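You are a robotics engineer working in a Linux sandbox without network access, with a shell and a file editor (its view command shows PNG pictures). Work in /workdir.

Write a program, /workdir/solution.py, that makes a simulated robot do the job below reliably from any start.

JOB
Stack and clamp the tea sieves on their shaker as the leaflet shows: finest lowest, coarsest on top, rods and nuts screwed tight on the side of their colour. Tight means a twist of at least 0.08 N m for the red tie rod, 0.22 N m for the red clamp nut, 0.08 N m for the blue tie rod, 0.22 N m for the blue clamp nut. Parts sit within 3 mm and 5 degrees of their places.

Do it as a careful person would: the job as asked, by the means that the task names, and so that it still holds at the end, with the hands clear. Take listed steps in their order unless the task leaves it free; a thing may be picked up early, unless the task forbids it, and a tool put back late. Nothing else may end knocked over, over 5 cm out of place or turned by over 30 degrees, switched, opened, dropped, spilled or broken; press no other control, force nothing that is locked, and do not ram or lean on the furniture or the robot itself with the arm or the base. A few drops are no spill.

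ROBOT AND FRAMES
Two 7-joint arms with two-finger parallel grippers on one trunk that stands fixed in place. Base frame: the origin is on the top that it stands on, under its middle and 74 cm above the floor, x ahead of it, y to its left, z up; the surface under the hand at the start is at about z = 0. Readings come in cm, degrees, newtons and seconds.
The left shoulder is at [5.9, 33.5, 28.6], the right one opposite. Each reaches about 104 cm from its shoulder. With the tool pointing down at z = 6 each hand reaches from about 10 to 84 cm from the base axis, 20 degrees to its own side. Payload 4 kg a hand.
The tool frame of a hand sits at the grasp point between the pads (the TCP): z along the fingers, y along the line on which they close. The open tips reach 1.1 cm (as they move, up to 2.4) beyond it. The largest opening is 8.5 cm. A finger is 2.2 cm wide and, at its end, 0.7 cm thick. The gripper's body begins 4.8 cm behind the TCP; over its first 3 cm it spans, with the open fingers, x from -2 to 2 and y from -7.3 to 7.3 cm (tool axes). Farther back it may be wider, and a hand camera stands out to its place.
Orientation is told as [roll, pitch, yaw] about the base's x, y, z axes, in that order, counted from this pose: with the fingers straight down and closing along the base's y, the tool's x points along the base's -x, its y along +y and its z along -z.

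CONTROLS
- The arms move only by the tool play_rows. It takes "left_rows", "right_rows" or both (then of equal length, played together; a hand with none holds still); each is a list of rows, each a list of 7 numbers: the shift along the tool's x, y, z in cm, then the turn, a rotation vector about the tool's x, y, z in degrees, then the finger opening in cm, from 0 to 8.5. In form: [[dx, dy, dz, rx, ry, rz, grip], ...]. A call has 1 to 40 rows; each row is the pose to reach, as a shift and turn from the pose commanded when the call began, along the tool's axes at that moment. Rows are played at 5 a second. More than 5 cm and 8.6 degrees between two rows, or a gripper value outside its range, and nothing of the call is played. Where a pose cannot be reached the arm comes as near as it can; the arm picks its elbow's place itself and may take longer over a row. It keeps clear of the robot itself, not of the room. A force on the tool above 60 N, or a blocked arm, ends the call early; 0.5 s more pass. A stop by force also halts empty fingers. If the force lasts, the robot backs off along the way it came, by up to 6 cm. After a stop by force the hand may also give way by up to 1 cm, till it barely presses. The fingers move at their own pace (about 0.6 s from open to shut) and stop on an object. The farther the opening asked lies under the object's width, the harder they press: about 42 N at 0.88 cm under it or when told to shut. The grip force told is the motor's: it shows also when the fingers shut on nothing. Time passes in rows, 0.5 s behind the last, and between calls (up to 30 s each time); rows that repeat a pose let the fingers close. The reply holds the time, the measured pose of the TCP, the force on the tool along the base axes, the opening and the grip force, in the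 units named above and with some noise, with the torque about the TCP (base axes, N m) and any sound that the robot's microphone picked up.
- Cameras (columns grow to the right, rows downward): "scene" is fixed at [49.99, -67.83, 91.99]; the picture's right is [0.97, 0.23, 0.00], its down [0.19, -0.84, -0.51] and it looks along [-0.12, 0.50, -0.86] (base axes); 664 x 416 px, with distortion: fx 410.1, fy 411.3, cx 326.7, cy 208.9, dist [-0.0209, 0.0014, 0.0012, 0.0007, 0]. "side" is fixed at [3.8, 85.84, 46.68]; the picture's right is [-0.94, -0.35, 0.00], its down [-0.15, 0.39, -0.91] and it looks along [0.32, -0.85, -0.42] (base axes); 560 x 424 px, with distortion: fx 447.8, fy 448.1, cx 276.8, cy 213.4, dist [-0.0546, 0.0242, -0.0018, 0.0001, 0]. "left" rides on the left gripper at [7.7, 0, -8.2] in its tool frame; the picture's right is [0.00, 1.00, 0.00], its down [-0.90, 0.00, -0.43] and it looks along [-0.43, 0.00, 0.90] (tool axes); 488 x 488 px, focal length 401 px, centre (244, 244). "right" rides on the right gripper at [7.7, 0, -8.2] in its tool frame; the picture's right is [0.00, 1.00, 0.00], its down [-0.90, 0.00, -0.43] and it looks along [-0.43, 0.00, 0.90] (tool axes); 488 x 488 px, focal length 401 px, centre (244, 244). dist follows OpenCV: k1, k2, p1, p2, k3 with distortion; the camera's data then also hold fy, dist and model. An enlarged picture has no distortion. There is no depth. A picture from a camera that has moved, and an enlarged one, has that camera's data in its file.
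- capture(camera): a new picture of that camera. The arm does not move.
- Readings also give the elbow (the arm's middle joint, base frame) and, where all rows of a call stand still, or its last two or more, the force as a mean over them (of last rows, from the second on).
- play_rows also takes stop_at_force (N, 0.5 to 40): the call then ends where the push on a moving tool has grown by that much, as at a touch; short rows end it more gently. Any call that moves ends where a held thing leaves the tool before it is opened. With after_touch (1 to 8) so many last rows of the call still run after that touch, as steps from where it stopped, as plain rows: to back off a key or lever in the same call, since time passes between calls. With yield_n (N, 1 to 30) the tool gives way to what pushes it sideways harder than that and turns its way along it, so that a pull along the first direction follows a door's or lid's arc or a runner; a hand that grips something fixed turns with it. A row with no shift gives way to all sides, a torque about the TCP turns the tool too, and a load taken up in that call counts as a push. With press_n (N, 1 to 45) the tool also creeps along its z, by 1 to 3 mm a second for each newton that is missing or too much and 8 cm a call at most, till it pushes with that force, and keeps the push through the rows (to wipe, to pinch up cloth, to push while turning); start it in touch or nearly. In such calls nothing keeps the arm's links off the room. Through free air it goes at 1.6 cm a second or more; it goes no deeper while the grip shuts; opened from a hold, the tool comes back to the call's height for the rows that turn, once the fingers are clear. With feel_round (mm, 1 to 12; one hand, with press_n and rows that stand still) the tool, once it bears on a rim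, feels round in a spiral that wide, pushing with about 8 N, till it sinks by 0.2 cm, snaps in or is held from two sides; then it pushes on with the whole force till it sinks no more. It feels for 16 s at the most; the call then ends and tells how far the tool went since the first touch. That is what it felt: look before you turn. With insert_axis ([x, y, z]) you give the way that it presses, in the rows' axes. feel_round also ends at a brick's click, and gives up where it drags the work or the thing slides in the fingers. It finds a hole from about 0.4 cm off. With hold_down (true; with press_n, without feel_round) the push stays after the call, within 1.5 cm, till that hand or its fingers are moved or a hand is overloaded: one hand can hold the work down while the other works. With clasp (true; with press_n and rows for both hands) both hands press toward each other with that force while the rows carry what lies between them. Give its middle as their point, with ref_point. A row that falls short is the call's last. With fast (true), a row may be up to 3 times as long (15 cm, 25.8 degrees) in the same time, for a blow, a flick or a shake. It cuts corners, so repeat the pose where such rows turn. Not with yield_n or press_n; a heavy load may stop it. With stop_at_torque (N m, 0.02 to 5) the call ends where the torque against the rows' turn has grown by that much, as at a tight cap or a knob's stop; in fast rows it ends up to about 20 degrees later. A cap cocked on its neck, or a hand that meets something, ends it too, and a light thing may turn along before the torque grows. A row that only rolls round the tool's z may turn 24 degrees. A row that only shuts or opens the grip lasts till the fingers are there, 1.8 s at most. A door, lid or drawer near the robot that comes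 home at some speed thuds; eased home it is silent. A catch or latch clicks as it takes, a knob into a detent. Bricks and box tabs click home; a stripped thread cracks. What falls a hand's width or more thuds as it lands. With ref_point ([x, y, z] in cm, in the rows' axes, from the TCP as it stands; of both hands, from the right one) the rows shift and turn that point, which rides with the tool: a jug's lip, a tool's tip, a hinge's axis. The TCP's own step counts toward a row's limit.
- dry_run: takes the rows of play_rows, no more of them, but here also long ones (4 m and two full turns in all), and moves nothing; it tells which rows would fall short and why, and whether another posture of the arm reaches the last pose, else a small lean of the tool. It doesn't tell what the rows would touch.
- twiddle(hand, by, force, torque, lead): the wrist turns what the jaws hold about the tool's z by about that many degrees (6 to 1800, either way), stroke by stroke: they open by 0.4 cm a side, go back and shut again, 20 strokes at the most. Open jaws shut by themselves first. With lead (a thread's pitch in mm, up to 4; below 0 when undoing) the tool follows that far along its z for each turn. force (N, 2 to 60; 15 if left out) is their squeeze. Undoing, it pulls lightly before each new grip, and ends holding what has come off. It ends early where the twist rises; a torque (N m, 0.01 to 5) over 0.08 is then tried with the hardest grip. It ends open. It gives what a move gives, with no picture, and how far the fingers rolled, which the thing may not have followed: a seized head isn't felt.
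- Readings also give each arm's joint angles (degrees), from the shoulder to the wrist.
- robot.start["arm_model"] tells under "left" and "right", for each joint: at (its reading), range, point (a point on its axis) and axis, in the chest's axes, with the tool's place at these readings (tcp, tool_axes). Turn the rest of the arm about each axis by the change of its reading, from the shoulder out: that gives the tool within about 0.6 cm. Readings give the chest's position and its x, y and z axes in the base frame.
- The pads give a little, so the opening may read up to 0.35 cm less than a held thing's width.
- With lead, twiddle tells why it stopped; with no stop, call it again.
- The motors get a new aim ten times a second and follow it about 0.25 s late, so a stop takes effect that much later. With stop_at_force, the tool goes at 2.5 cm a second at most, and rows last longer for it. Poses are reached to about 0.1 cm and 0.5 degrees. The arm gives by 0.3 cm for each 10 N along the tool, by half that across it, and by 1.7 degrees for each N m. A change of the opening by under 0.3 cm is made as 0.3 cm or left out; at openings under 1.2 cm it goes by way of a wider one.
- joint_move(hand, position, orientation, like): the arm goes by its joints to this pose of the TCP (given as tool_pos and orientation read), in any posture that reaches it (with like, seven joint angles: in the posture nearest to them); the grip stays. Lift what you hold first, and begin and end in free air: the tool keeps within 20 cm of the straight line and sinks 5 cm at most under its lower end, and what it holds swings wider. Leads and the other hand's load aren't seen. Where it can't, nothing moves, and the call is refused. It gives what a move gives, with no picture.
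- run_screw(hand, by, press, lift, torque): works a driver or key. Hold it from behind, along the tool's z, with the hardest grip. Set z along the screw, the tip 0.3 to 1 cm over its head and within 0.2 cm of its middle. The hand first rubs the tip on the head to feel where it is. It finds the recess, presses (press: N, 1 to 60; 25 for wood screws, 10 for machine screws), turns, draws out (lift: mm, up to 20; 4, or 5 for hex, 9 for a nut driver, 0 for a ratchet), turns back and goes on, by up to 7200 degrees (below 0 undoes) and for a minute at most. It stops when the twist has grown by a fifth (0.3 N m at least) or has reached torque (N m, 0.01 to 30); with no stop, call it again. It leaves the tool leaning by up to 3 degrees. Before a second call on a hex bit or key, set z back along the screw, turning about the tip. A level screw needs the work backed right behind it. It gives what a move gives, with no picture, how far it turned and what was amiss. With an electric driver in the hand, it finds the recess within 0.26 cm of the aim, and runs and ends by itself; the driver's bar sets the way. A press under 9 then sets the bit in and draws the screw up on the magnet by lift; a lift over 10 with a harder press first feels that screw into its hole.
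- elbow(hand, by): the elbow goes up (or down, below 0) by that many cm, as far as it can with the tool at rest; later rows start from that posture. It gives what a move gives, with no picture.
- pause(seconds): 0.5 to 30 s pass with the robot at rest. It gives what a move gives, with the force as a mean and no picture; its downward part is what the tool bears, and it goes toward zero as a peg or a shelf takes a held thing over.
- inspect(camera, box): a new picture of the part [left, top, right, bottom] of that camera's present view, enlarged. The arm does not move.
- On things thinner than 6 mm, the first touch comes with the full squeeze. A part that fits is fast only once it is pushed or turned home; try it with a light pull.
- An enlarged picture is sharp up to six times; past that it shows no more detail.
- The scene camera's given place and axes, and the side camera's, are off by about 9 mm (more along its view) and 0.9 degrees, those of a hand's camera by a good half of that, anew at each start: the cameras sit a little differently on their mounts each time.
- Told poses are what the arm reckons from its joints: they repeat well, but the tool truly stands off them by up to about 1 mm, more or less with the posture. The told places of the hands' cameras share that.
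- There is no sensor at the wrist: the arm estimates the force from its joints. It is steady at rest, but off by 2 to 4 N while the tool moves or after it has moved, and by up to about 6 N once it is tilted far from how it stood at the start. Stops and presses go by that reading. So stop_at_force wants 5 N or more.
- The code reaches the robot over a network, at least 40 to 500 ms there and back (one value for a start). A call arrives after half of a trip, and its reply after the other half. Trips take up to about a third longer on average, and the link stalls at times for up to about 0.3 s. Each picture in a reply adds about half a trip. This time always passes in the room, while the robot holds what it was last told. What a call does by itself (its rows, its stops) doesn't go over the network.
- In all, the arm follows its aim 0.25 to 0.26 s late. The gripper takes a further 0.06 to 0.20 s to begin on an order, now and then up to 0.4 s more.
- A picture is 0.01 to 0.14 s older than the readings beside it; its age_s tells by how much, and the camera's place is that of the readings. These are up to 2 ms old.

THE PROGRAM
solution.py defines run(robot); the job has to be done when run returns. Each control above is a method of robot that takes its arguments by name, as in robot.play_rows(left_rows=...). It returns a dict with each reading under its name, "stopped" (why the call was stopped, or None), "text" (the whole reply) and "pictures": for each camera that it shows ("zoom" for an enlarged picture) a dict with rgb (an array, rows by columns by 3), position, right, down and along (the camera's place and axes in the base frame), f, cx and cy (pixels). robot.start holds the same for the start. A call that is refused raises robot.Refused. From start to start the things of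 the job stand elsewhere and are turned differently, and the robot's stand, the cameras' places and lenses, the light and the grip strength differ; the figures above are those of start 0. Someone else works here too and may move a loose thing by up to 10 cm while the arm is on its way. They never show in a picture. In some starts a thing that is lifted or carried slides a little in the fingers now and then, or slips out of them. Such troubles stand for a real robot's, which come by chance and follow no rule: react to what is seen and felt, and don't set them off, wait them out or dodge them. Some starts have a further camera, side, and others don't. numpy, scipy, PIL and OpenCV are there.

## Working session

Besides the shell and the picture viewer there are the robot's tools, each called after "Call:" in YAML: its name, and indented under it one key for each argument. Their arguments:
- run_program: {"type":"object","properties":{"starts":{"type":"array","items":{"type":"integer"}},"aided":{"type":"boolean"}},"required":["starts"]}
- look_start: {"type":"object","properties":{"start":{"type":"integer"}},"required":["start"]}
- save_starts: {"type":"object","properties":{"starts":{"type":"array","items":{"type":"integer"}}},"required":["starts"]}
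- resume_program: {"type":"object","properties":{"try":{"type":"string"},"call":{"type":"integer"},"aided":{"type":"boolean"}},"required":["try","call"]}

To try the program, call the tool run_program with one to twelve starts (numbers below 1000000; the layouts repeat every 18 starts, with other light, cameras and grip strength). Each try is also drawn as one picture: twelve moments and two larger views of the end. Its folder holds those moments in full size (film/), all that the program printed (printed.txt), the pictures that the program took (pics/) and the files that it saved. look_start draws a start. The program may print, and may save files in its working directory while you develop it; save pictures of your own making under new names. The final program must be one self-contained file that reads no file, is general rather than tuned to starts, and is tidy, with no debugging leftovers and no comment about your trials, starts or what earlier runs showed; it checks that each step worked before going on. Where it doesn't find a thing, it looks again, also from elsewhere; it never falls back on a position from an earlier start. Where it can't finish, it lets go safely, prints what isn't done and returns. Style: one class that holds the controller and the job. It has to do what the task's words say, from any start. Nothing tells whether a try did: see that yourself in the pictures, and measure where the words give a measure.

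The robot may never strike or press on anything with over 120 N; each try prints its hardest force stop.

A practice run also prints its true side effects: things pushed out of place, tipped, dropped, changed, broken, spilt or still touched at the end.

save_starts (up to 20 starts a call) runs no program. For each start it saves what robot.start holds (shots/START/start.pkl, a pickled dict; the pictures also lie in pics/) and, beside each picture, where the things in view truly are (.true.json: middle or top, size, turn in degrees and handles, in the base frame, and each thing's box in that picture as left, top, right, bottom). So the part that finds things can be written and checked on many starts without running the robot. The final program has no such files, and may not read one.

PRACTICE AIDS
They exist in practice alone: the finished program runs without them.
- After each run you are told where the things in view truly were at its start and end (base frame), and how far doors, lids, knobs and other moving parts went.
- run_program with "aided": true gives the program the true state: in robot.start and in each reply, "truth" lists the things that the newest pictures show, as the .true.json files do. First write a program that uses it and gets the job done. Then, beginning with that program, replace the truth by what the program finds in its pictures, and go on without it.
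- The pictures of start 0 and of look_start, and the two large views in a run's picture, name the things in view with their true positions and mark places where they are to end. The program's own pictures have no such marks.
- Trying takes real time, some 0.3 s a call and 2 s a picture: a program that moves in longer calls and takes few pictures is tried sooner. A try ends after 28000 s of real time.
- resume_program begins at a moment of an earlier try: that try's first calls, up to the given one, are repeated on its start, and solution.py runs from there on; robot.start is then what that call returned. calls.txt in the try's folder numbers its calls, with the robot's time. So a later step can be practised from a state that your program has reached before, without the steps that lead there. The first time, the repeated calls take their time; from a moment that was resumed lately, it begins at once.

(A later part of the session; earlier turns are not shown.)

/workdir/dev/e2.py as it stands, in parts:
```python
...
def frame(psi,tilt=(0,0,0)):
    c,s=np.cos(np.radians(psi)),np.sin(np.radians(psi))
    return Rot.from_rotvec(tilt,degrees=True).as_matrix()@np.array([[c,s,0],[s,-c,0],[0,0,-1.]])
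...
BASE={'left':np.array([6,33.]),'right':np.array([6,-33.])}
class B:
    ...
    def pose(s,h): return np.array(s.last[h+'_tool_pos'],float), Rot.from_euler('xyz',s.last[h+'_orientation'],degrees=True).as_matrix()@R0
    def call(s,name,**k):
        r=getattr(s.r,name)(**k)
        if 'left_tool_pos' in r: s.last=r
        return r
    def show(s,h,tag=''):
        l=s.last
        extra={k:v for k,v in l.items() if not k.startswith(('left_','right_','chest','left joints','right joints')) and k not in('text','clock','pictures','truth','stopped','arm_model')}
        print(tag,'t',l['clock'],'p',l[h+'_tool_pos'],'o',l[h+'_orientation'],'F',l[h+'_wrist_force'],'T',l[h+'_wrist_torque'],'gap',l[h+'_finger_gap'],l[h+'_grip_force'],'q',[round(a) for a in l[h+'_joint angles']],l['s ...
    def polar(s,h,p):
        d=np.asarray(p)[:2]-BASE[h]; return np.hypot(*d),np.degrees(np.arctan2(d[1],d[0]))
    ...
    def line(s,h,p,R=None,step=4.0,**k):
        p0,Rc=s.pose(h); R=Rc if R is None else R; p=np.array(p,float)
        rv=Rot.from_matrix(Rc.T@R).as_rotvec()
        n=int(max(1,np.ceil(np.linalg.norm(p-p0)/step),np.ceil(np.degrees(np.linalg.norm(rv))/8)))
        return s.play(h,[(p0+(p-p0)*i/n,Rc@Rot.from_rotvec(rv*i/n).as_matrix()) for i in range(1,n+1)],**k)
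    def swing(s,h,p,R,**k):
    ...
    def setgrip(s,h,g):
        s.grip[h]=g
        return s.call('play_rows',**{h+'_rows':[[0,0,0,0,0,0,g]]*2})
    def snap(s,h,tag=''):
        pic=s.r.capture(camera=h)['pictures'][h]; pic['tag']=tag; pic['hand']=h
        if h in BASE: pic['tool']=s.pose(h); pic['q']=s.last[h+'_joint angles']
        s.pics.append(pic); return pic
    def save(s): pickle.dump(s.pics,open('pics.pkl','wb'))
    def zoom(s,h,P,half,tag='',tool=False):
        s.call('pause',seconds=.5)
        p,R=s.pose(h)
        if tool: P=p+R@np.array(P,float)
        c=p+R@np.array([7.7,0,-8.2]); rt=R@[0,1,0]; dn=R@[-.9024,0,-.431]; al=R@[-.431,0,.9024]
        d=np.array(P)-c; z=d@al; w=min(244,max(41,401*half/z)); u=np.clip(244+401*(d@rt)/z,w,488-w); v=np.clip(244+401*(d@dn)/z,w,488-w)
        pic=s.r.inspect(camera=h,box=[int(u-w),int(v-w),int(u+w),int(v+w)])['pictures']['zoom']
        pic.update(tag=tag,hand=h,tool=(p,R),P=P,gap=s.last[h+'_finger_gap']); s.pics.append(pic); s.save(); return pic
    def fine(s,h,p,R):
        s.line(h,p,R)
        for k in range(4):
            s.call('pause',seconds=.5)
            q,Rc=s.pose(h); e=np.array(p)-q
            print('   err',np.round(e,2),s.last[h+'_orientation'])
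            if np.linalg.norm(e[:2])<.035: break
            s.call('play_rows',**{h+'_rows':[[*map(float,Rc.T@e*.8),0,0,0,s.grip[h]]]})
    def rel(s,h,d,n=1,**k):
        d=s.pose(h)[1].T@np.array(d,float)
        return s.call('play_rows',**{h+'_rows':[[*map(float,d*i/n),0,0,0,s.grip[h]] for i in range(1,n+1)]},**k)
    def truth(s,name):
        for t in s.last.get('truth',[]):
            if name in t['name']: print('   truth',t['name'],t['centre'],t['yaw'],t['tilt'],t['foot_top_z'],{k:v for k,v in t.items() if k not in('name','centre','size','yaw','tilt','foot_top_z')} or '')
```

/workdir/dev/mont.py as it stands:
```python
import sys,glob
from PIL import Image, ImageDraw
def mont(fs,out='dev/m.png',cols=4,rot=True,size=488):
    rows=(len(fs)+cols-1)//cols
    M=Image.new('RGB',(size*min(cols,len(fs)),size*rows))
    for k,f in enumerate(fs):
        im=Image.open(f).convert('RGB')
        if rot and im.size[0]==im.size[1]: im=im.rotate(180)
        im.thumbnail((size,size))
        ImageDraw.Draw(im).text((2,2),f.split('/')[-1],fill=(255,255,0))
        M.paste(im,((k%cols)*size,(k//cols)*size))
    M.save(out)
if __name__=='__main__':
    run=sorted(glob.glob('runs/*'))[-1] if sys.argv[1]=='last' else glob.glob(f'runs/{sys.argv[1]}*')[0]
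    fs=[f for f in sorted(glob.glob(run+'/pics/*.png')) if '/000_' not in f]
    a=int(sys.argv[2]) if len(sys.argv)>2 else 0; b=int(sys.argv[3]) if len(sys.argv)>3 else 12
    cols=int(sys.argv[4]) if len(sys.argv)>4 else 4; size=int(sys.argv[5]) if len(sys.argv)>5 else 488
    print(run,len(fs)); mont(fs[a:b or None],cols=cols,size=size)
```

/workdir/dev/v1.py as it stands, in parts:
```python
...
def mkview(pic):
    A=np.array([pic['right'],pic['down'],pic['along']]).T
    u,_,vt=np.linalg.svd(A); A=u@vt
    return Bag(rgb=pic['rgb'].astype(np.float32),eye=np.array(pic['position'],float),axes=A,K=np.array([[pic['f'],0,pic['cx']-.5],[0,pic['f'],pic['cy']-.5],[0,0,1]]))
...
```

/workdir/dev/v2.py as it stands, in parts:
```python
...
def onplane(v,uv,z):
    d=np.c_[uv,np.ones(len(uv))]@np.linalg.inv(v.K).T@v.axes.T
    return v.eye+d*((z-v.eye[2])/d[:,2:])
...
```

View /workdir/dev/m.png

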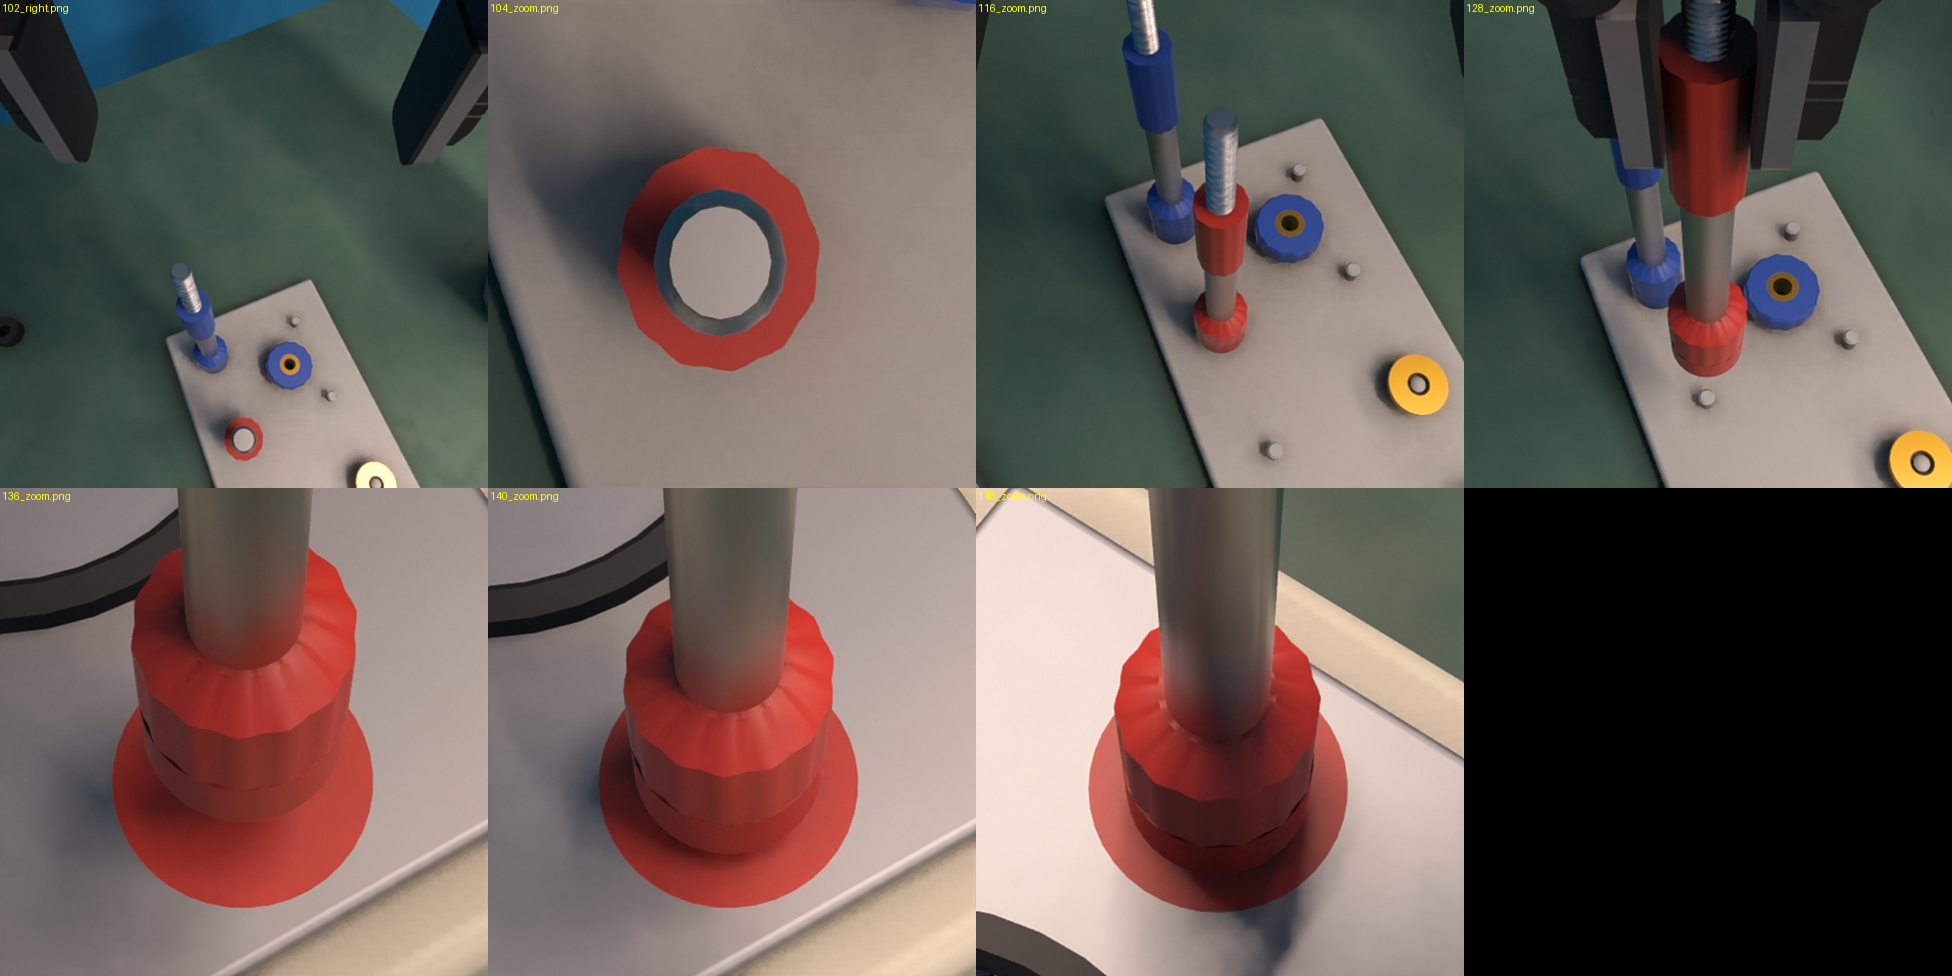

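```bash
cd /workdir && python3 - <<'EOF'
s=open('dev/e2.py').read()
s=s.replace("'left joints','right joints')","'left joints','right joints','stopped')").replace("l['stopped'] or ''","(l['stopped'] or '')[:60]")
s=s.replace("            print('   err',np.round(e,2),s.last[h+'_orientation'])\n","").replace("<.035: break","<.05: break")
open('dev/e2.py','w').write(s)
EOF
tail -2 runs/008_start0/calls.txt
cat > dev/e3.py <<'EOF'
import sys
def run(robot):
    sys.stdout=open('log.txt','w',buffering=1)
    b=B(robot)
    b.swing('right',[20,-58,35],frame(-60))
    s=np.array([34.5,-5.0]); top=5.0
    for name,c,h in (('pan',(49.3,12.1),'left'),('purple',(30.6,16.5),'left'),('green',(46.9,39.2),'left'),('lid',(54.3,25.0),'left')):
        R=frame(-33); x=R[:,0]; gz=3.75 if name=='lid' else 2.35
        b.swing(h,np.r_[c,30],R); b.line(h,np.r_[c,14]-5*x,R); b.zoom(h,np.r_[c,2],5,name+' far')
        b.fine(h,np.r_[c,6],R); b.zoom(h,np.r_[c,2],5,name+' hover')
        if name=='lid': b.setgrip(h,4)
        b.line(h,np.r_[c,gz],R,stop_at_force=8); b.show(h,'at')
        b.setgrip(h,1 if name=='lid' else 6.9); b.show(h,'gripped')
        b.rel(h,[0,0,24],6); b.show(h,'up')
        b.swing(h,np.r_[s,27],R); b.fine(h,np.r_[s,27],R)
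        r=b.line(h,np.r_[s,top+gz+1.5],R,stop_at_force=8); b.show(h,'hover')
        if r['stopped']: return
        b.fine(h,np.r_[s,top+gz+1.2],R);b.zoom(h,[0,0,0],9,name+' held',True); b.truth(name)
        if name=='pan':
            robot.inspect(camera='side',box=[240,90,340,220]); robot.inspect(camera='scene',box=[275,80,375,190])
        b.rel(h,[0,0,-2.2],11,stop_at_force=6); b.show(h,'down'); b.truth(name)
        b.rel(h,[0,0,0],8,press_n=8); b.show(h,'press'); b.truth(name)
        top=b.pose(h)[0][2]-gz+2.5
        b.setgrip(h,3.5 if name=='lid' else 8.5); b.show(h,'open')
        b.rel(h,[0,0,6],3,stop_at_force=8); b.zoom(h,np.r_[s,top],5,name+' placed'); b.truth(name)
        b.line(h,np.r_[s,27],R); b.show(h,'out')
EOF
cat dev/e2.py dev/e3.py > solution.py
```

```text
161 615.8 s play_rows
162 617.5 s play_rows
```

Call:
resume_program:
  try: "008_start0"
  call: 162
  aided: true

```text
start 0: the program ran to its end; ended at 852 s after 128 calls; force stops 0; side effects: none; picture: runs/009_start0/film.png
truly, at the start (base frame, cm): steel receiver pan middle [49.3, 12.1, 1.3], turned 22.0 degrees; purple test sieve middle [30.6, 16.5, 1.3], turned -61.0 degrees; blue test sieve middle [12.6, -16.7, 1.3], turned -77.0 degrees; green test sieve middle [46.9, 39.2, 1.3], turned 13.0 degrees; yellow test sieve middle [12.1, 15.2, 1.3], turned 90.0 degrees; orange test sieve middle [14.6, -0.4, 1.3], turned 48.0 degrees; red test sieve middle [23.3, 37.4, 1.3], turned 124.0 degrees; sieve lid middle [54.3, 25.0, 1.4], turned -168.0 degrees; clamp bar middle [54.0, -35.0, 0.6], turned 11.0 degrees; rubber buffer middle [21.4, -8.8, 0.6], turned 109.0 degrees; brass washer middle [27.2, -23.9, 2.0], turned -97.0 degrees; rubber buffer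 middle [45.6, -52.6, 0.6], turned 87.0 degrees; brass washer middle [26.5, -29.8, 2.0], turned -97.0 degrees; red tie rod middle [32.8, -36.6, 10.1], turned -97.0 degrees; blue tie rod middle [32.1, -42.6, 10.1], turned -97.0 degrees; red clamp nut middle [49.3, -19.5, 0.8], turned 146.0 degrees
truly, at the end (base frame, cm): steel receiver pan middle [34.5, -5.1, 6.3], turned 22.0 degrees; purple test sieve middle [34.5, -5.0, 8.2], turned -62.0 degrees; blue test sieve middle [12.6, -16.7, 1.3], turned -77.0 degrees; green test sieve middle [34.5, -5.0, 10.1], turned 13.0 degrees; yellow test sieve middle [12.1, 15.2, 1.3], turned 90.0 degrees; orange test sieve middle [14.6, -0.4, 1.3], turned 48.0 degrees; red test sieve middle [23.3, 37.4, 1.3], turned 124.0 degrees; sieve lid middle [34.6, -5.0, 12.1], turned -167.0 degrees; clamp bar middle [54.0, -35.0, 0.6], turned 11.0 degrees; rubber buffer middle [21.4, -8.8, 0.6], turned 109.0 degrees; brass washer middle [27.2, -23.9, 2.0], turned -97.0 degrees; rubber buffer middle [45.6, -52.6, 0.6], turned 87.0 degrees; brass washer middle [26.5, -29.8, 2.0], turned -97.0 degrees; red tie rod middle [34.5, 2.0, 14.2], turned -92.0 degrees; blue tie rod middle [34.5, -12.0, 14.2], turned -91.0 degrees; red clamp nut middle [49.3, -19.5, 0.8], turned 146.0 degrees
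```

```bash
cd /workdir; cat $(ls -d runs/* | tail -1)/log.txt | sed 's/T \[[^]]*\] //; s/q \[[^]]*\]//'; python3 dev/mont.py last 0 18 6 330
```

```text
at t 638.7 p [49.3, 12.03, 2.4] o [-0.3, -0.2, 146.8] F [0.6, -1.7, 0.1] gap 8.53 0.1   
gripped t 640.2 p [49.3, 12.02, 2.43] o [-0.3, 0.0, 146.8] F [0.4, -1.9, 0.8] gap 7.43 20.2   
up t 643.0 p [49.39, 12.07, 26.33] o [-0.3, -0.2, 146.8] F [-0.1, -1.6, 1.0] gap 7.43 19.5   
hover t 656.6 p [34.47, -4.92, 8.88] o [0.0, 0.1, 147.0] F [0.4, -0.9, -0.4] gap 7.43 20.4   
   truth steel receiver pan [34.5, -5.0, 7.4] 23.0 0 [6.2, 8.7] 
down t 665.1 p [34.5, -5.02, 7.43] o [-0.3, -0.2, 147.0] F [0.7, -0.6, 1.2] gap 7.43 20.6  stopped in row 9 (left hand): the force on the tool changed  
   truth steel receiver pan [34.5, -5.0, 6.3] 23.0 0 [5.0, 7.5] 
press t 667.6 p [34.53, -5.06, 7.42] o [-0.3, -0.1, 147.0] F [-0.4, 1.5, 6.3] gap 7.43 19.7   
   truth steel receiver pan [34.5, -5.1, 6.3] 23.0 0 [5.0, 7.5] 
open t 669.6 p [34.53, -5.06, 7.42] o [-0.3, -0.2, 147.0] F [0.4, -0.4, 0.4] gap 8.53 0.1   
   truth steel receiver pan [34.5, -5.1, 6.3] 23.0 0 [5.0, 7.5] 
out t 677.4 p [34.55, -5.0, 26.95] o [0.1, -0.2, 147.0] F [0.1, -0.4, 0.5] gap 8.53 0.2   
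at t 700.2 p [30.56, 16.48, 2.33] o [0.1, 0.0, 146.9] F [1.2, -0.9, 0.5] gap 8.53 0.0   
gripped t 702.0 p [30.56, 16.47, 2.36] o [0.0, 0.1, 146.9] F [1.1, -1.0, 1.2] gap 7.56 24.3   
up t 704.1 p [30.69, 16.45, 26.34] o [0.1, 0.0, 146.9] F [0.5, -1.3, -1.6] gap 7.56 23.5   
hover t 726.1 p [34.57, -4.94, 11.38] o [-0.4, 0.1, 147.5] F [-0.8, -1.4, 0.3] gap 7.56 23.1   
   truth purple test sieve [34.5, -5.0, 10.1] -61.0 1 [8.8, 11.4] 
down t 733.7 p [34.52, -5.05, 9.28] o [0.1, 0.2, 147.1] F [-0.4, 0.4, 3.8] gap 7.56 23.6   
   truth purple test sieve [34.6, -5.1, 8.2] -61.0 0 [6.9, 9.5] 
press t 736.2 p [34.54, -5.07, 9.26] o [0.0, 0.3, 147.1] F [-1.6, 1.6, 7.9] gap 7.56 23.0   
   truth purple test sieve [34.6, -5.1, 8.2] -61.0 0 [6.9, 9.4] 
open t 738.2 p [34.54, -5.06, 9.26] o [-0.1, 0.3, 147.1] F [0.0, -0.1, -0.1] gap 8.53 0.2   
   truth purple test sieve [34.6, -5.1, 8.2] -61.0 0 [6.9, 9.4] 
out t 745.4 p [34.46, -4.94, 26.98] o [0.0, 0.1, 147.1] F [0.5, -0.7, -0.2] gap 8.53 0.1   
at t 760.1 p [46.93, 39.22, 2.33] o [0.0, 0.2, 147.2] F [-0.8, -0.5, 0.1] gap 8.53 0.0   
gripped t 761.6 p [46.95, 39.22, 2.36] o [-0.1, 0.3, 147.1] F [-1.0, -0.5, 0.1] gap 7.6 25.1   
up t 763.7 p [46.89, 39.15, 26.37] o [-0.1, 0.2, 147.1] F [0.0, -1.0, -1.1] gap 7.6 25.1   
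hover t 776.1 p [34.55, -4.94, 13.21] o [0.0, -0.1, 147.1] F [-0.2, -0.3, -0.4] gap 7.6 24.7   
   truth green test sieve [34.4, -5.0, 11.9] 12.0 0 [10.6, 13.2] 
down t 784.1 p [34.5, -5.02, 11.17] o [-0.1, 0.0, 146.6] F [0.4, -1.1, 0.5] gap 7.6 25.2  stopped in row 11 (left hand): the force on the tool changed 
   truth green test sieve [34.4, -5.0, 10.1] 12.0 0 [8.8, 11.3] 
press t 786.6 p [34.51, -5.04, 11.17] o [-0.1, 0.0, 146.6] F [-0.7, 0.2, 6.2] gap 7.6 25.4   
   truth green test sieve [34.5, -5.0, 10.0] 12.0 0 [8.8, 11.3] 
open t 788.7 p [34.5, -5.04, 11.17] o [-0.1, 0.0, 146.6] F [0.6, -1.4, 0.1] gap 8.53 0.0   
   truth green test sieve [34.4, -5.0, 10.1] 12.0 0 [8.8, 11.3] 
out t 795.8 p [34.48, -5.05, 27.08] o [0.0, 0.3, 147.1] F [0.3, 0.4, -0.1] gap 8.53 0.0   
at t 810.9 p [54.27, 24.97, 3.76] o [0.3, 0.1, 147.0] F [-1.5, -0.8, 0.3] gap 4.03 0.0   
gripped t 812.6 p [54.31, 24.95, 3.81] o [-0.2, 0.1, 147.2] F [-0.4, -0.1, 0.3] gap 1.76 28.8   
up t 814.9 p [54.32, 25.06, 27.87] o [-0.2, 0.1, 147.2] F [0.8, 0.3, -1.3] gap 1.76 29.3   
hover t 825.2 p [34.48, -4.98, 16.51] o [0.0, 0.0, 146.9] F [0.0, -0.2, -0.4] gap 1.76 28.3   
   truth sieve lid [34.5, -5.0, 13.9] -168.0 1 [12.4, 15.3] 
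down t 840.8 p [34.52, -4.98, 14.46] o [0.2, -0.2, 147.3] F [-0.7, -0.2, 0.1] gap 1.76 28.7  stopped in row 11 (left hand): the force on the tool changed 
   truth sieve lid [34.6, -5.0, 12.1] -167.0 0 [10.7, 13.4] 
press t 843.3 p [34.54, -5.01, 14.46] o [0.1, -0.1, 147.4] F [-1.8, 1.4, 7.5] gap 1.76 28.9   
   truth sieve lid [34.6, -5.0, 12.0] -167.0 0 [10.7, 13.4] 
open t 845.2 p [34.53, -5.01, 14.46] o [0.2, -0.1, 147.4] F [0.2, -0.6, 0.2] gap 3.49 0.0   
   truth sieve lid [34.6, -5.0, 12.1] -167.0 0 [10.7, 13.4] 
out t 852.1 p [34.47, -5.03, 27.06] o [0.2, 0.0, 146.9] F [1.0, -1.2, 0.8] gap 3.49 0.0   
runs/009_start0 18
```

View /workdir/dev/m.png

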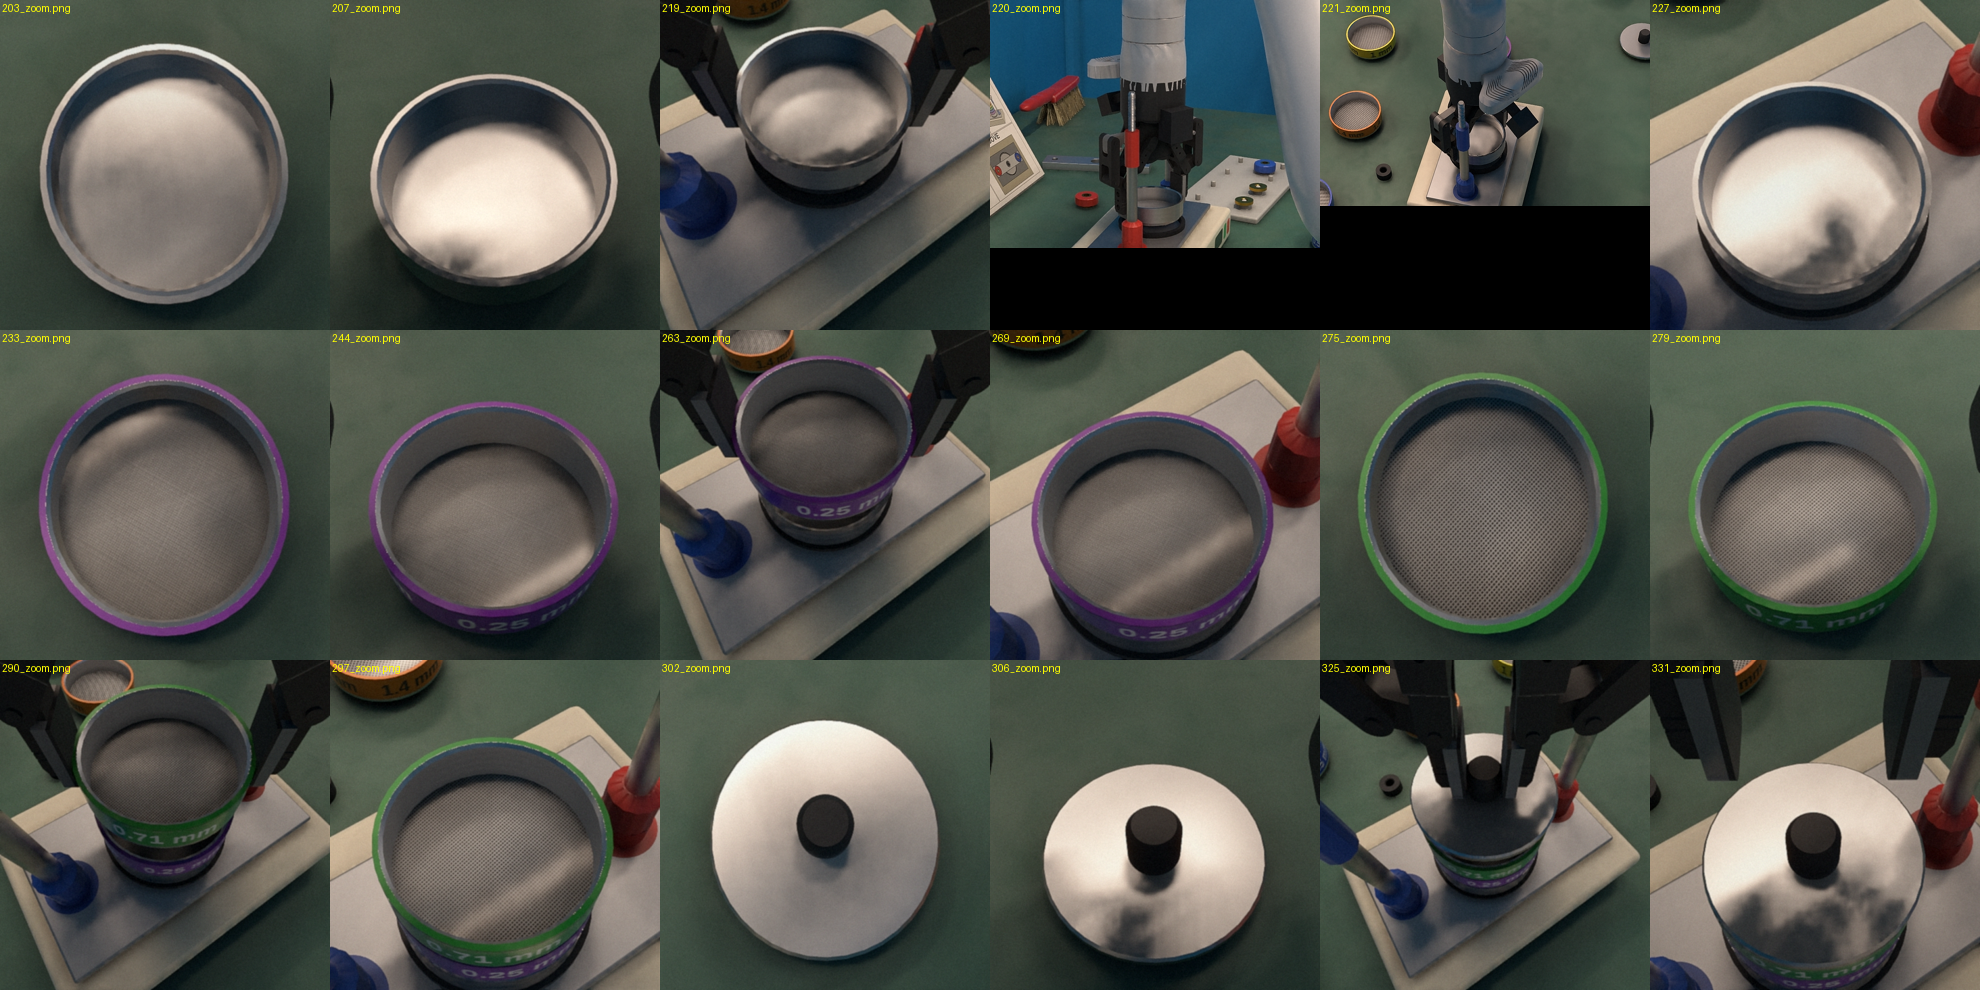

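```bash
cd /workdir && grep -n " 795.8 " runs/009_start0/calls.txt; cat > dev/t2.py <<'EOF'
for f in('e2','v1','v2'): exec(open(f'dev/{f}.py').read())
P=pickle.load(open('runs/008_start0/pics.pkl','rb'))
p=P[0]; v=mkview(p); tR=p['tool'][1]
v.eye=v.eye+tR@(np.array([7.575,-.041,-7.611])-[7.696,.012,-8.046]); v.axes=v.axes@Rot.from_rotvec([-.291,.215,-.651],degrees=True).as_matrix(); v.K[0,0]*=.99; v.K[1,1]*=.99
print(onplane(v,np.array([[487-289.5,487-364.5]]),2.6),onplane(v,np.array([[487-243.5,487-439.5]]),19.3))
EOF
python3 dev/t2.py
```

```text
257:257 795.8 s play_rows
[[ 27.40419166 -39.12163096   2.6       ]] [[ 32.72501937 -36.64082782  19.3       ]]
```

```bash
cd /workdir && cat > dev/e3.py <<'EOF'
import sys
def ext(g): return 2.4-5.715*(1-np.sqrt(1-((g/2-.55)/5.715)**2))
def run(robot):
    sys.stdout=open('log.txt','w',buffering=1)
    b=B(robot)
    s=np.array([34.5,-5.0]); top=11.3
    def park(h): b.line(h,np.r_[b.pose(h)[0][:2],33]); b.setgrip(h,8.5); b.swing(h,[22,60 if h=='left' else -60,35],frame(60 if h=='left' else -60))
    # tilted fetch of the red sieve
    h='left'; c=np.array([23.3,37.4]); r,az=b.polar(h,c); u=np.r_[(c-BASE[h])/r,0]
    R=frame(az,-np.cross(DOWN,u)*17); p=np.r_[c,1.0]-R[:,2]*ext(7.6)
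    b.swing(h,np.r_[c+8*u[:2],27],frame(az)); b.line(h,p+[0,0,6],R); b.show(h,'tilt hover'); b.zoom(h,np.r_[c,2],5,'red hover')
    b.line(h,p,R,stop_at_force=8); b.show(h,'tilt at'); b.setgrip(h,6.9); b.rel(h,[0,0,4],2); b.show(h,'tilt up')
    b.line(h,p+u*16+[0,0,4],R); b.show(h,'moved'); b.rel(h,[0,0,-4.5],9,stop_at_force=6); b.show(h,'set'); b.setgrip(h,8.5); b.rel(h,[0,0,20],5); b.snap(h); b.truth('red test')
    red=tuple((c+u[:2]*16)); park(h)
    for name,c,h,pw in (('blue test',(12.6,-16.7),'left',0),('yellow',(12.1,15.2),'right',0),('orange',(14.6,-0.4),'left',0),('red test',red,'left',0),('lid',(54.3,25.0),'left',0)):
        R=frame(pw); gz=3.75 if name=='lid' else 2.35
        b.swing(h,np.r_[c,30],R); b.fine(h,np.r_[c,6],R); b.show(h,name); b.zoom(h,np.r_[c,2],5,name+' hover')
        if name=='lid': b.setgrip(h,4)
        b.line(h,np.r_[c,gz],R,stop_at_force=8)
        b.setgrip(h,1 if name=='lid' else 6.9)
        b.rel(h,[0,0,26],6); R=frame(-33 if h=='left' else 33)
        b.swing(h,np.r_[s,29],R); b.fine(h,np.r_[s,27],R)
        b.fine(h,np.r_[s,top+gz+.5],R); b.zoom(h,[0,0,0],6,name+' held',True)
        b.rel(h,[0,0,-1.6],8,stop_at_force=6); b.show(h,'down'); b.truth(name)
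        top+=1.9
        b.setgrip(h,3.5 if name=='lid' else 8.5)
        b.rel(h,[0,0,6],3,stop_at_force=8); b.zoom(h,np.r_[s,top],5,name+' placed'); b.truth(name)
        park(h)
    h='right'
    c=np.array([54,-35.]); R=frame(11); gz=.25+ext(3.6)
    b.swing(h,np.r_[c,30],R); b.line(h,np.r_[c,16],R); b.zoom(h,np.r_[c,1],10,'bar far'); b.fine(h,np.r_[c,6],R); b.snap(h,'bar hover'); b.setgrip(h,5.5)
    b.line(h,np.r_[c,gz],R,stop_at_force=8); b.show(h,'bar at'); b.setgrip(h,2.7); b.show(h,'bar grip'); b.rel(h,[0,0,26],6)
    R=frame(90); b.swing(h,np.r_[s,29],R); b.fine(h,np.r_[s,23.3+gz+.5],R); b.snap(h,'bar held'); b.truth('bar'); b.zoom(h,[7,0,1.5],2,'bar hole',True)
    r=b.rel(h,[0,0,-5.5],22,stop_at_force=8); b.show(h,'bar down'); b.snap(h,'bar on'); b.truth('bar')
    if b.pose(h)[0][2]-gz>20.3: return
    b.setgrip(h,5.5); b.rel(h,[0,0,8],3); b.snap(h,'bar placed'); b.truth('bar')
    red,blue=(34.48,2.0),(34.48,-12.0)
    for name,c,z0,dia,ht,t in (('buffer',(21.4,-8.8),0,2.2,1.2,red),('buffer',(45.6,-52.6),0,2.2,1.2,blue),('washer',(27.2,-23.9),1.8,2.6,.4,red),('washer',(26.5,-29.8),1.8,2.6,.4,blue),('red clamp',(49.3,-19.5),0,3.3,1.6,red),('blue clamp',(27.43,-39.1),1,3.3,1.6,blue)):
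        r,az=b.polar(h,c); u=np.r_[(c-BASE[h])/r,0]; tau=max(0,np.degrees(np.arcsin((25.5-r)/30.9)))
        if 'clamp' in name: tau=0 if r>25 else 6
        dz=-.25 if name=='washer' else .3
        R=frame(az,-np.cross(DOWN,u)*tau); p=np.r_[c,z0+dz]-R[:,2]*ext(dia)
        b.setgrip(h,8.5); b.swing(h,p+[0,0,28],R); b.line(h,p+[0,0,12]-5*u,R); b.zoom(h,np.r_[c,z0+ht],2.5,name+' far'); b.fine(h,p+[0,0,4],R); b.zoom(h,np.r_[c,z0+ht],2.5,name+' hover')
        b.setgrip(h,dia+1.6); b.line(h,p,R,stop_at_force=8); b.show(h,name+' at'); b.setgrip(h,dia-.6); b.show(h,'grip'); b.rel(h,[0,0,26],6)
        if 'clamp' in name and tau:
            b.swing(h,p+u*22+[0,0,26],R); b.line(h,p+u*22+[0,0,1],R); b.rel(h,[0,0,-2.5],10,stop_at_force=6); b.setgrip(h,5); b.rel(h,[0,0,3],1)
            R=frame(az); p=np.r_[c+u[:2]*22,dz+ext(dia)]; tau=0
            b.fine(h,p+[0,0,3],R); b.zoom(h,p-[0,0,1],2.5,name+' hover'); b.fine(h,p,R); b.setgrip(h,dia-.6); b.show(h,'grip'); b.rel(h,[0,0,26],6)
        r,az=b.polar(h,t); u=np.r_[(t-BASE[h])/r,0]
        R=frame(az,-np.cross(DOWN,u)*tau); p=np.r_[t,23.3+dz]-R[:,2]*ext(dia)
        b.swing(h,p+[0,0,3],R); b.zoom(h,np.r_[t,25.5],3.2,name+' held'); b.fine(h,p+[0,0,.4],R); b.zoom(h,np.r_[t,24.2],2.2,name+' over'); b.truth(name)
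        b.rel(h,[0,0,-4],20,stop_at_force=6); b.show(h,'down'); b.zoom(h,[0,0,2],2.5,name+' down',True); b.truth(name)
        if 'clamp' in name:
            for k in range(4):
                r=b.call('twiddle',hand=h,by=1440,force=15,torque=.28,lead=1.25); b.show(h,'twiddle'); b.truth(name); b.truth('washer')
                if r['stopped']: break
        b.setgrip(h,dia+1.6); b.rel(h,[0,0,6],3); b.zoom(h,np.r_[t,22],3,name+' placed'); b.truth(name)
    park(h); robot.inspect(camera='side',box=[240,90,340,220])
EOF
cat dev/e2.py dev/e3.py > solution.py
```

```text
(no output)
```

Call:
resume_program:
  try: "009_start0"
  call: 257
  aided: true

```text
start 0: the program ran to its end; ended at 1888 s after 412 calls; force stops 0; side effects: none; picture: runs/010_start0/film.png
truly, at the start (base frame, cm): steel receiver pan middle [49.3, 12.1, 1.3], turned 22.0 degrees; purple test sieve middle [30.6, 16.5, 1.3], turned -61.0 degrees; blue test sieve middle [12.6, -16.7, 1.3], turned -77.0 degrees; green test sieve middle [46.9, 39.2, 1.3], turned 13.0 degrees; yellow test sieve middle [12.1, 15.2, 1.3], turned 90.0 degrees; orange test sieve middle [14.6, -0.4, 1.3], turned 48.0 degrees; red test sieve middle [23.3, 37.4, 1.3], turned 124.0 degrees; sieve lid middle [54.3, 25.0, 1.4], turned -168.0 degrees; clamp bar middle [54.0, -35.0, 0.6], turned 11.0 degrees; rubber buffer middle [21.4, -8.8, 0.6], turned 109.0 degrees; brass washer middle [27.2, -23.9, 2.0], turned -97.0 degrees; rubber buffer middle [45.6, -52.6, 0.6], turned 87.0 degrees; brass washer middle [26.5, -29.8, 2.0], turned -97.0 degrees; red tie rod middle [32.8, -36.6, 10.1], turned -97.0 degrees; blue tie rod middle [32.1, -42.6, 10.1], turned -97.0 degrees; red clamp nut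 middle [49.3, -19.5, 0.8], turned 146.0 degrees
truly, at the end (base frame, cm): steel receiver pan middle [34.5, -5.1, 6.2], turned 23.0 degrees; purple test sieve middle [34.5, -5.1, 8.1], turned -61.0 degrees; blue test sieve middle [34.4, -5.1, 11.9], turned -110.0 degrees; green test sieve middle [34.5, -5.1, 10.0], turned 13.0 degrees; yellow test sieve middle [34.5, -5.1, 13.8], turned 123.0 degrees; orange test sieve middle [34.5, -5.1, 15.7], turned 16.0 degrees; red test sieve middle [34.5, -5.1, 17.6], turned 92.0 degrees; sieve lid middle [34.5, -5.1, 19.6], turned 159.0 degrees; clamp bar middle [34.4, -5.0, 19.8], turned 90.0 degrees; rubber buffer middle [34.4, 2.0, 20.9], turned 94.0 degrees; brass washer middle [34.5, 2.0, 21.7], turned -78.0 degrees; rubber buffer middle [34.5, -12.1, 21.1], turned 109.0 degrees; brass washer middle [34.5, -12.1, 21.9], turned -114.0 degrees; red tie rod middle [34.5, 2.0, 14.2], turned -92.0 degrees; blue tie rod middle [34.5, -12.0, 14.2], turned -91.0 degrees; red clamp nut middle [34.5, 2.0, 22.7], turned 56.0 degrees
```

```bash
cd /workdir; cat $(ls -d runs/* | tail -1)/log.txt | sed 's/T \[[^]]*\] //; s/ (.* hand): the force.*//; s/F \[[^]]*\] //' | awk 'NR>9{sub(/q \[[^]]*\]/,"")}1'
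```

```text
tilt hover t 802.4 p [23.78, 37.51, 8.33] o [0.2, -17.1, -165.6] gap 8.53 0.0 q [1, 23, 20, 137, -11, 39, 14]  
tilt at t 807.7 p [23.66, 37.58, 2.44] o [-0.4, -17.2, -165.4] gap 8.53 0.0 q [-4, 35, 14, 139, -17, 25, 19]  
tilt up t 811.5 p [23.59, 37.5, 6.35] o [-0.4, -17.1, -165.8] gap 7.6 24.8 q [0, 27, 19, 138, -13, 34, 15]  
moved t 813.6 p [39.29, 41.53, 6.28] o [0.0, -16.8, -165.8] gap 7.6 24.9 q [-2, 38, 18, 109, -13, 52, 13]  
set t 816.5 p [39.25, 41.48, 2.38] o [0.0, -16.8, -165.8] gap 7.6 25.5 q [-3, 43, 16, 110, -14, 46, 14] stopped in row 9
   truth red test sieve [38.9, 41.4, 1.3] 124.0 0 [0.0, 2.5] 
blue test t 843.8 p [12.63, -16.72, 5.98] o [0.1, -0.4, 180.0] gap 8.53 0.0 q [77, 43, -7, 94, 7, 44, -88]  
down t 869.3 p [34.48, -5.08, 13.05] o [-0.1, 0.2, 147.1] gap 7.48 20.6 q [46, 34, -10, 96, 8, 51, -27] stopped in row 8
   truth blue test sieve [34.5, -5.1, 12.0] -110.0 0 [10.7, 13.2] 
   truth blue test sieve [34.5, -5.1, 12.0] -110.0 0 [10.7, 13.2] 
yellow t 902.7 p [12.11, 15.23, 6.04] o [0.2, -0.3, -179.9] gap 8.48 0.1   
down t 936.5 p [34.46, -4.96, 15.0] o [-0.2, 0.1, -147.0] gap 7.6 26.3  stopped in row 8
   truth yellow test sieve [34.4, -5.0, 13.9] 123.0 0 [12.6, 15.1] 
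   truth yellow test sieve [34.4, -5.0, 13.9] 123.0 0 [12.6, 15.1] 
orange t 965.0 p [14.57, -0.41, 6.01] o [0.1, -0.1, 179.9] gap 8.53 0.1   
down t 989.3 p [34.55, -5.03, 16.85] o [0.2, 0.0, 147.0] gap 7.56 24.7  stopped in row 8
   truth orange test sieve [34.5, -5.0, 15.8] 15.0 0 [14.5, 17.0] 
   truth orange test sieve [34.5, -5.0, 15.8] 15.0 0 [14.5, 17.0] 
red test t 1018.0 p [38.8, 41.34, 6.06] o [0.1, -0.1, 179.9] gap 8.53 0.1   
down t 1042.5 p [34.46, -5.03, 18.74] o [0.1, 0.0, 147.3] gap 7.43 20.6  stopped in row 8
   truth red test sieve [34.5, -5.1, 17.7] 91.0 0 [16.4, 18.9] 
   truth red test sieve [34.5, -5.1, 17.7] 91.0 0 [16.4, 18.9] 
lid t 1070.5 p [54.32, 25.01, 5.94] o [0.2, 0.2, 179.9] gap 8.53 0.0   
down t 1095.3 p [34.48, -4.97, 22.04] o [0.0, 0.2, 146.7] gap 1.81 31.3  stopped in row 8
   truth sieve lid [34.5, -5.0, 19.7] 159.0 0 [18.3, 21.0] 
   truth sieve lid [34.5, -5.0, 19.6] 159.0 0 [18.3, 21.0] 
bar at t 1127.0 p [53.95, -34.99, 2.47] o [0.1, 0.1, -168.9] gap 5.52 0.1   
bar grip t 1128.7 p [53.96, -34.98, 2.5] o [0.1, 0.1, -168.9] gap 3.59 35.8   
   truth clamp bar [34.5, -5.0, 24.4] 90.0 0 [23.7, 25.0] 
bar down t 1144.5 p [34.55, -4.95, 21.81] o [-0.1, 0.1, -89.8] gap 3.59 35.5  stopped in row 21
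   truth clamp bar [34.6, -4.9, 19.9] 90.0 0 [19.3, 20.5] 
   truth clamp bar [34.5, -4.9, 19.9] 90.0 0 [19.3, 20.5] 
buffer at t 1166.0 p [21.4, -8.81, 2.66] o [-0.1, -0.1, -122.4] gap 3.76 0.1   
grip t 1167.7 p [21.4, -8.79, 2.7] o [-0.1, 0.0, -122.4] gap 2.12 19.3   
   truth rubber buffer [34.5, 2.0, 24.3] 102.0 0 [23.7, 24.9] 
   truth rubber buffer [45.6, -52.6, 0.6] 87.0 0 [0.0, 1.2] 
down t 1183.5 p [34.47, 2.04, 23.11] o [-0.1, -0.2, -129.5] gap 2.12 19.3  stopped in row 20
   truth rubber buffer [34.5, 2.1, 21.0] 102.0 2 [20.4, 21.7] 
   truth rubber buffer [45.6, -52.6, 0.6] 87.0 0 [0.0, 1.2] 
   truth rubber buffer [34.5, 2.0, 21.1] 102.0 0 [20.5, 21.7] 
   truth rubber buffer [45.6, -52.6, 0.6] 87.0 0 [0.0, 1.2] 
buffer at t 1209.9 p [45.55, -52.63, 2.68] o [0.0, 0.2, 153.5] gap 3.8 0.1   
grip t 1211.7 p [45.54, -52.61, 2.78] o [0.3, -0.1, 153.5] gap 2.04 16.6   
   truth rubber buffer [34.5, 2.0, 21.1] 102.0 0 [20.5, 21.7] 
   truth rubber buffer [34.6, -12.0, 24.2] 143.0 1 [23.6, 24.8] 
down t 1228.2 p [34.53, -11.99, 25.89] o [0.0, 0.2, -143.2] gap 2.04 16.6  stopped in row 5
   truth rubber buffer [34.5, 2.0, 21.1] 102.0 0 [20.5, 21.7] 
   truth rubber buffer [34.6, -11.9, 23.7] 144.0 2 [23.1, 24.4] 
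   truth rubber buffer [34.5, 2.0, 21.1] 102.0 0 [20.5, 21.7] 
   truth rubber buffer [34.4, -12.0, 21.1] 129.0 0 [20.5, 21.7] 
washer at t 1252.2 p [27.32, -23.84, 3.88] o [-0.1, -4.6, -156.5] gap 4.24 0.1   
grip t 1254.4 p [27.34, -23.83, 3.9] o [-0.1, -4.6, -156.5] gap 2.56 20.2   
   truth brass washer [34.5, 2.0, 23.9] -69.0 1 [23.7, 24.2] 
   truth brass washer [26.5, -29.8, 2.0] -97.0 0 [1.8, 2.2] 
down t 1269.5 p [34.61, 2.2, 23.58] o [0.3, -4.4, -129.2] gap 2.56 20.5  stopped in row 14
   truth brass washer [34.5, 2.1, 21.7] -69.0 3 [21.4, 22.0] 
   truth brass washer [26.5, -29.8, 2.0] -97.0 0 [1.8, 2.2] 
   truth brass washer [34.5, 1.9, 21.9] -72.0 0 [21.7, 22.1] 
   truth brass washer [26.5, -29.8, 2.0] -97.0 0 [1.8, 2.2] 
washer at t 1294.4 p [26.89, -29.74, 3.91] o [-0.2, -9.0, -171.3] gap 4.2 0.2   
grip t 1296.1 p [26.88, -29.74, 3.9] o [0.3, -8.9, -171.4] gap 2.52 17.5   
   truth brass washer [34.5, 1.9, 21.9] -72.0 0 [21.7, 22.1] 
   truth brass washer [34.5, -12.0, 23.9] -69.0 0 [23.7, 24.1] 
down t 1314.7 p [34.74, -11.82, 23.66] o [0.1, -8.6, -143.6] gap 2.48 17.5  stopped in row 14
   truth brass washer [34.5, 2.0, 22.1] -72.0 1 [21.9, 22.4] 
   truth brass washer [34.5, -12.0, 21.8] -69.0 1 [21.6, 22.0] 
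   truth brass washer [34.5, 2.1, 21.9] -72.0 0 [21.7, 22.1] 
   truth brass washer [34.5, -11.9, 21.9] -70.0 0 [21.7, 22.1] 
red clamp at t 1346.5 p [49.28, -19.48, 2.62] o [0.1, -0.1, -162.9] gap 4.91 0.1   
grip t 1348.2 p [49.27, -19.48, 2.61] o [0.1, 0.0, -162.9] gap 3.4 25.2   
   truth red clamp nut [34.6, 2.1, 24.5] 180.0 1 [23.7, 25.3] 
down t 1371.2 p [34.48, 1.98, 25.36] o [0.1, -0.1, -129.2] gap 3.4 24.9  stopped in row 8
   truth red clamp nut [34.5, 2.0, 23.6] 180.0 0 [22.8, 24.4] 
twiddle t 1442.6 p [34.48, 1.95, 25.13] o [0.6, 0.0, 21.3] gap 5.08 0.2   {'fingers rolled': 930.0, 'strokes': 6}
   truth red clamp nut [34.5, 2.0, 23.3] -29.0 0 [22.5, 24.1] 
   truth brass washer [34.5, 2.0, 21.9] -72.0 0 [21.7, 22.1] 
   truth brass washer [34.5, -11.9, 21.9] -70.0 0 [21.7, 22.1] 
twiddle t 1507.1 p [34.46, 1.97, 24.86] o [0.2, -0.3, 21.7] gap 5.08 0.1   {'fingers rolled': 720.0, 'strokes': 5}
   truth red clamp nut [34.5, 2.0, 23.0] -28.0 0 [22.2, 23.8] 
   truth brass washer [34.5, 2.0, 21.9] -72.0 0 [21.7, 22.1] 
   truth brass washer [34.5, -11.9, 21.9] -70.0 0 [21.7, 22.1] 
twiddle t 1570.3 p [34.5, 2.03, 24.73] o [-0.7, -0.3, 21.8] gap 5.08 0.0   {'fingers rolled': 720.0, 'strokes': 5}
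   truth red clamp nut [34.5, 2.0, 22.8] -28.0 0 [22.0, 23.6] 
   truth brass washer [34.5, 2.1, 21.7] -75.0 2 [21.5, 22.0] 
   truth brass washer [34.5, -11.9, 22.4] -69.0 3 [22.1, 22.7] 
twiddle t 1612.7 p [34.5, 2.05, 24.63] o [0.5, 0.9, 144.5] gap 5.08 0.1  the twist at the wrist rose to the torque asked for {'fingers rolled': 231.0, 'strokes': 4}
   truth red clamp nut [34.5, 2.0, 22.7] 55.0 0 [21.9, 23.5] 
   truth brass washer [34.4, 2.0, 21.6] -78.0 3 [21.4, 21.9] 
   truth brass washer [34.4, -12.0, 22.3] -69.0 3 [22.0, 22.6] 
   truth red clamp nut [34.5, 2.0, 22.7] 55.0 0 [21.9, 23.5] 
blue clamp at t 1637.2 p [27.66, -39.24, 3.56] o [0.2, -6.1, 163.9] gap 4.91 0.1   
grip t 1638.9 p [27.66, -39.23, 3.58] o [0.1, -6.0, 163.8] gap 3.4 25.0   
grip t 1668.9 p [48.57, -45.2, 2.67] o [0.0, 0.0, 163.8] gap 3.4 25.1   
down t 1692.0 p [34.46, -12.02, 25.42] o [-0.3, 0.0, -143.6] gap 3.36 24.5  stopped in row 7
twiddle t 1764.4 p [34.54, -11.96, 25.12] o [-1.1, -0.1, -13.6] gap 5.04 0.0   {'fingers rolled': 950.0, 'strokes': 6}
   truth brass washer [34.5, 2.0, 21.6] -78.0 2 [21.4, 21.9] 
   truth brass washer [34.5, -12.0, 22.2] -88.0 2 [22.0, 22.5] 
twiddle t 1835.5 p [34.54, -12.03, 24.86] o [-0.8, 0.0, -13.2] gap 5.04 0.1   {'fingers rolled': 720.0, 'strokes': 5}
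   truth brass washer [34.5, 2.0, 21.7] -78.0 1 [21.4, 21.9] 
   truth brass washer [34.6, -12.1, 22.0] -114.0 1 [21.8, 22.2] 
twiddle t 1875.9 p [34.5, -11.96, 24.76] o [1.3, 0.5, 131.8] gap 4.83 0.0  the twist at the wrist rose to the torque asked for {'fingers rolled': 203.0, 'strokes': 4}
   truth brass washer [34.5, 2.0, 21.7] -78.0 1 [21.5, 21.9] 
   truth brass washer [34.5, -12.1, 21.9] -114.0 1 [21.7, 22.2] 
```

```bash
cd /workdir && cat > dev/pk.py <<'EOF'
import sys,glob,pickle,re
from PIL import Image, ImageDraw
def sheet(items,cols,size,out='dev/m.png'):
    rows=(len(items)+cols-1)//cols
    M=Image.new('RGB',(size*min(cols,len(items)),size*rows))
    for k,(tag,a) in enumerate(items):
        im=Image.fromarray(a); im.thumbnail((size,size),Image.LANCZOS)
        ImageDraw.Draw(im).text((2,2),tag,fill=(255,255,0))
        M.paste(im,((k%cols)*size,(k//cols)*size))
    M.save(out)
if __name__=='__main__':
    P=pickle.load(open(glob.glob(f'runs/{sys.argv[1]}*')[0]+'/pics.pkl','rb'))
    sheet([(f"{i} {p['tag']}",p['rgb']) for i,p in enumerate(P) if re.search(sys.argv[2],f"{i} {p['tag']}")],int(sys.argv[3]),int(sys.argv[4]))
EOF
python3 dev/pk.py 010 'bar|^(2[3-9]|3[5-9]|40|4[7-9]|5[0-2]) ' 6 300; grep -nE " (1570.3|1612.7|1875.9) " runs/010_start0/calls.txt;  grep -nE " (312.2|378.2) " runs/010_start0/calls.txt
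```

```text
603:603 1570.3 s twiddle
604:604 1612.7 s twiddle
661:661 1875.9 s twiddle
115:115 312.2 s twiddle
116:116 378.2 s twiddle
```

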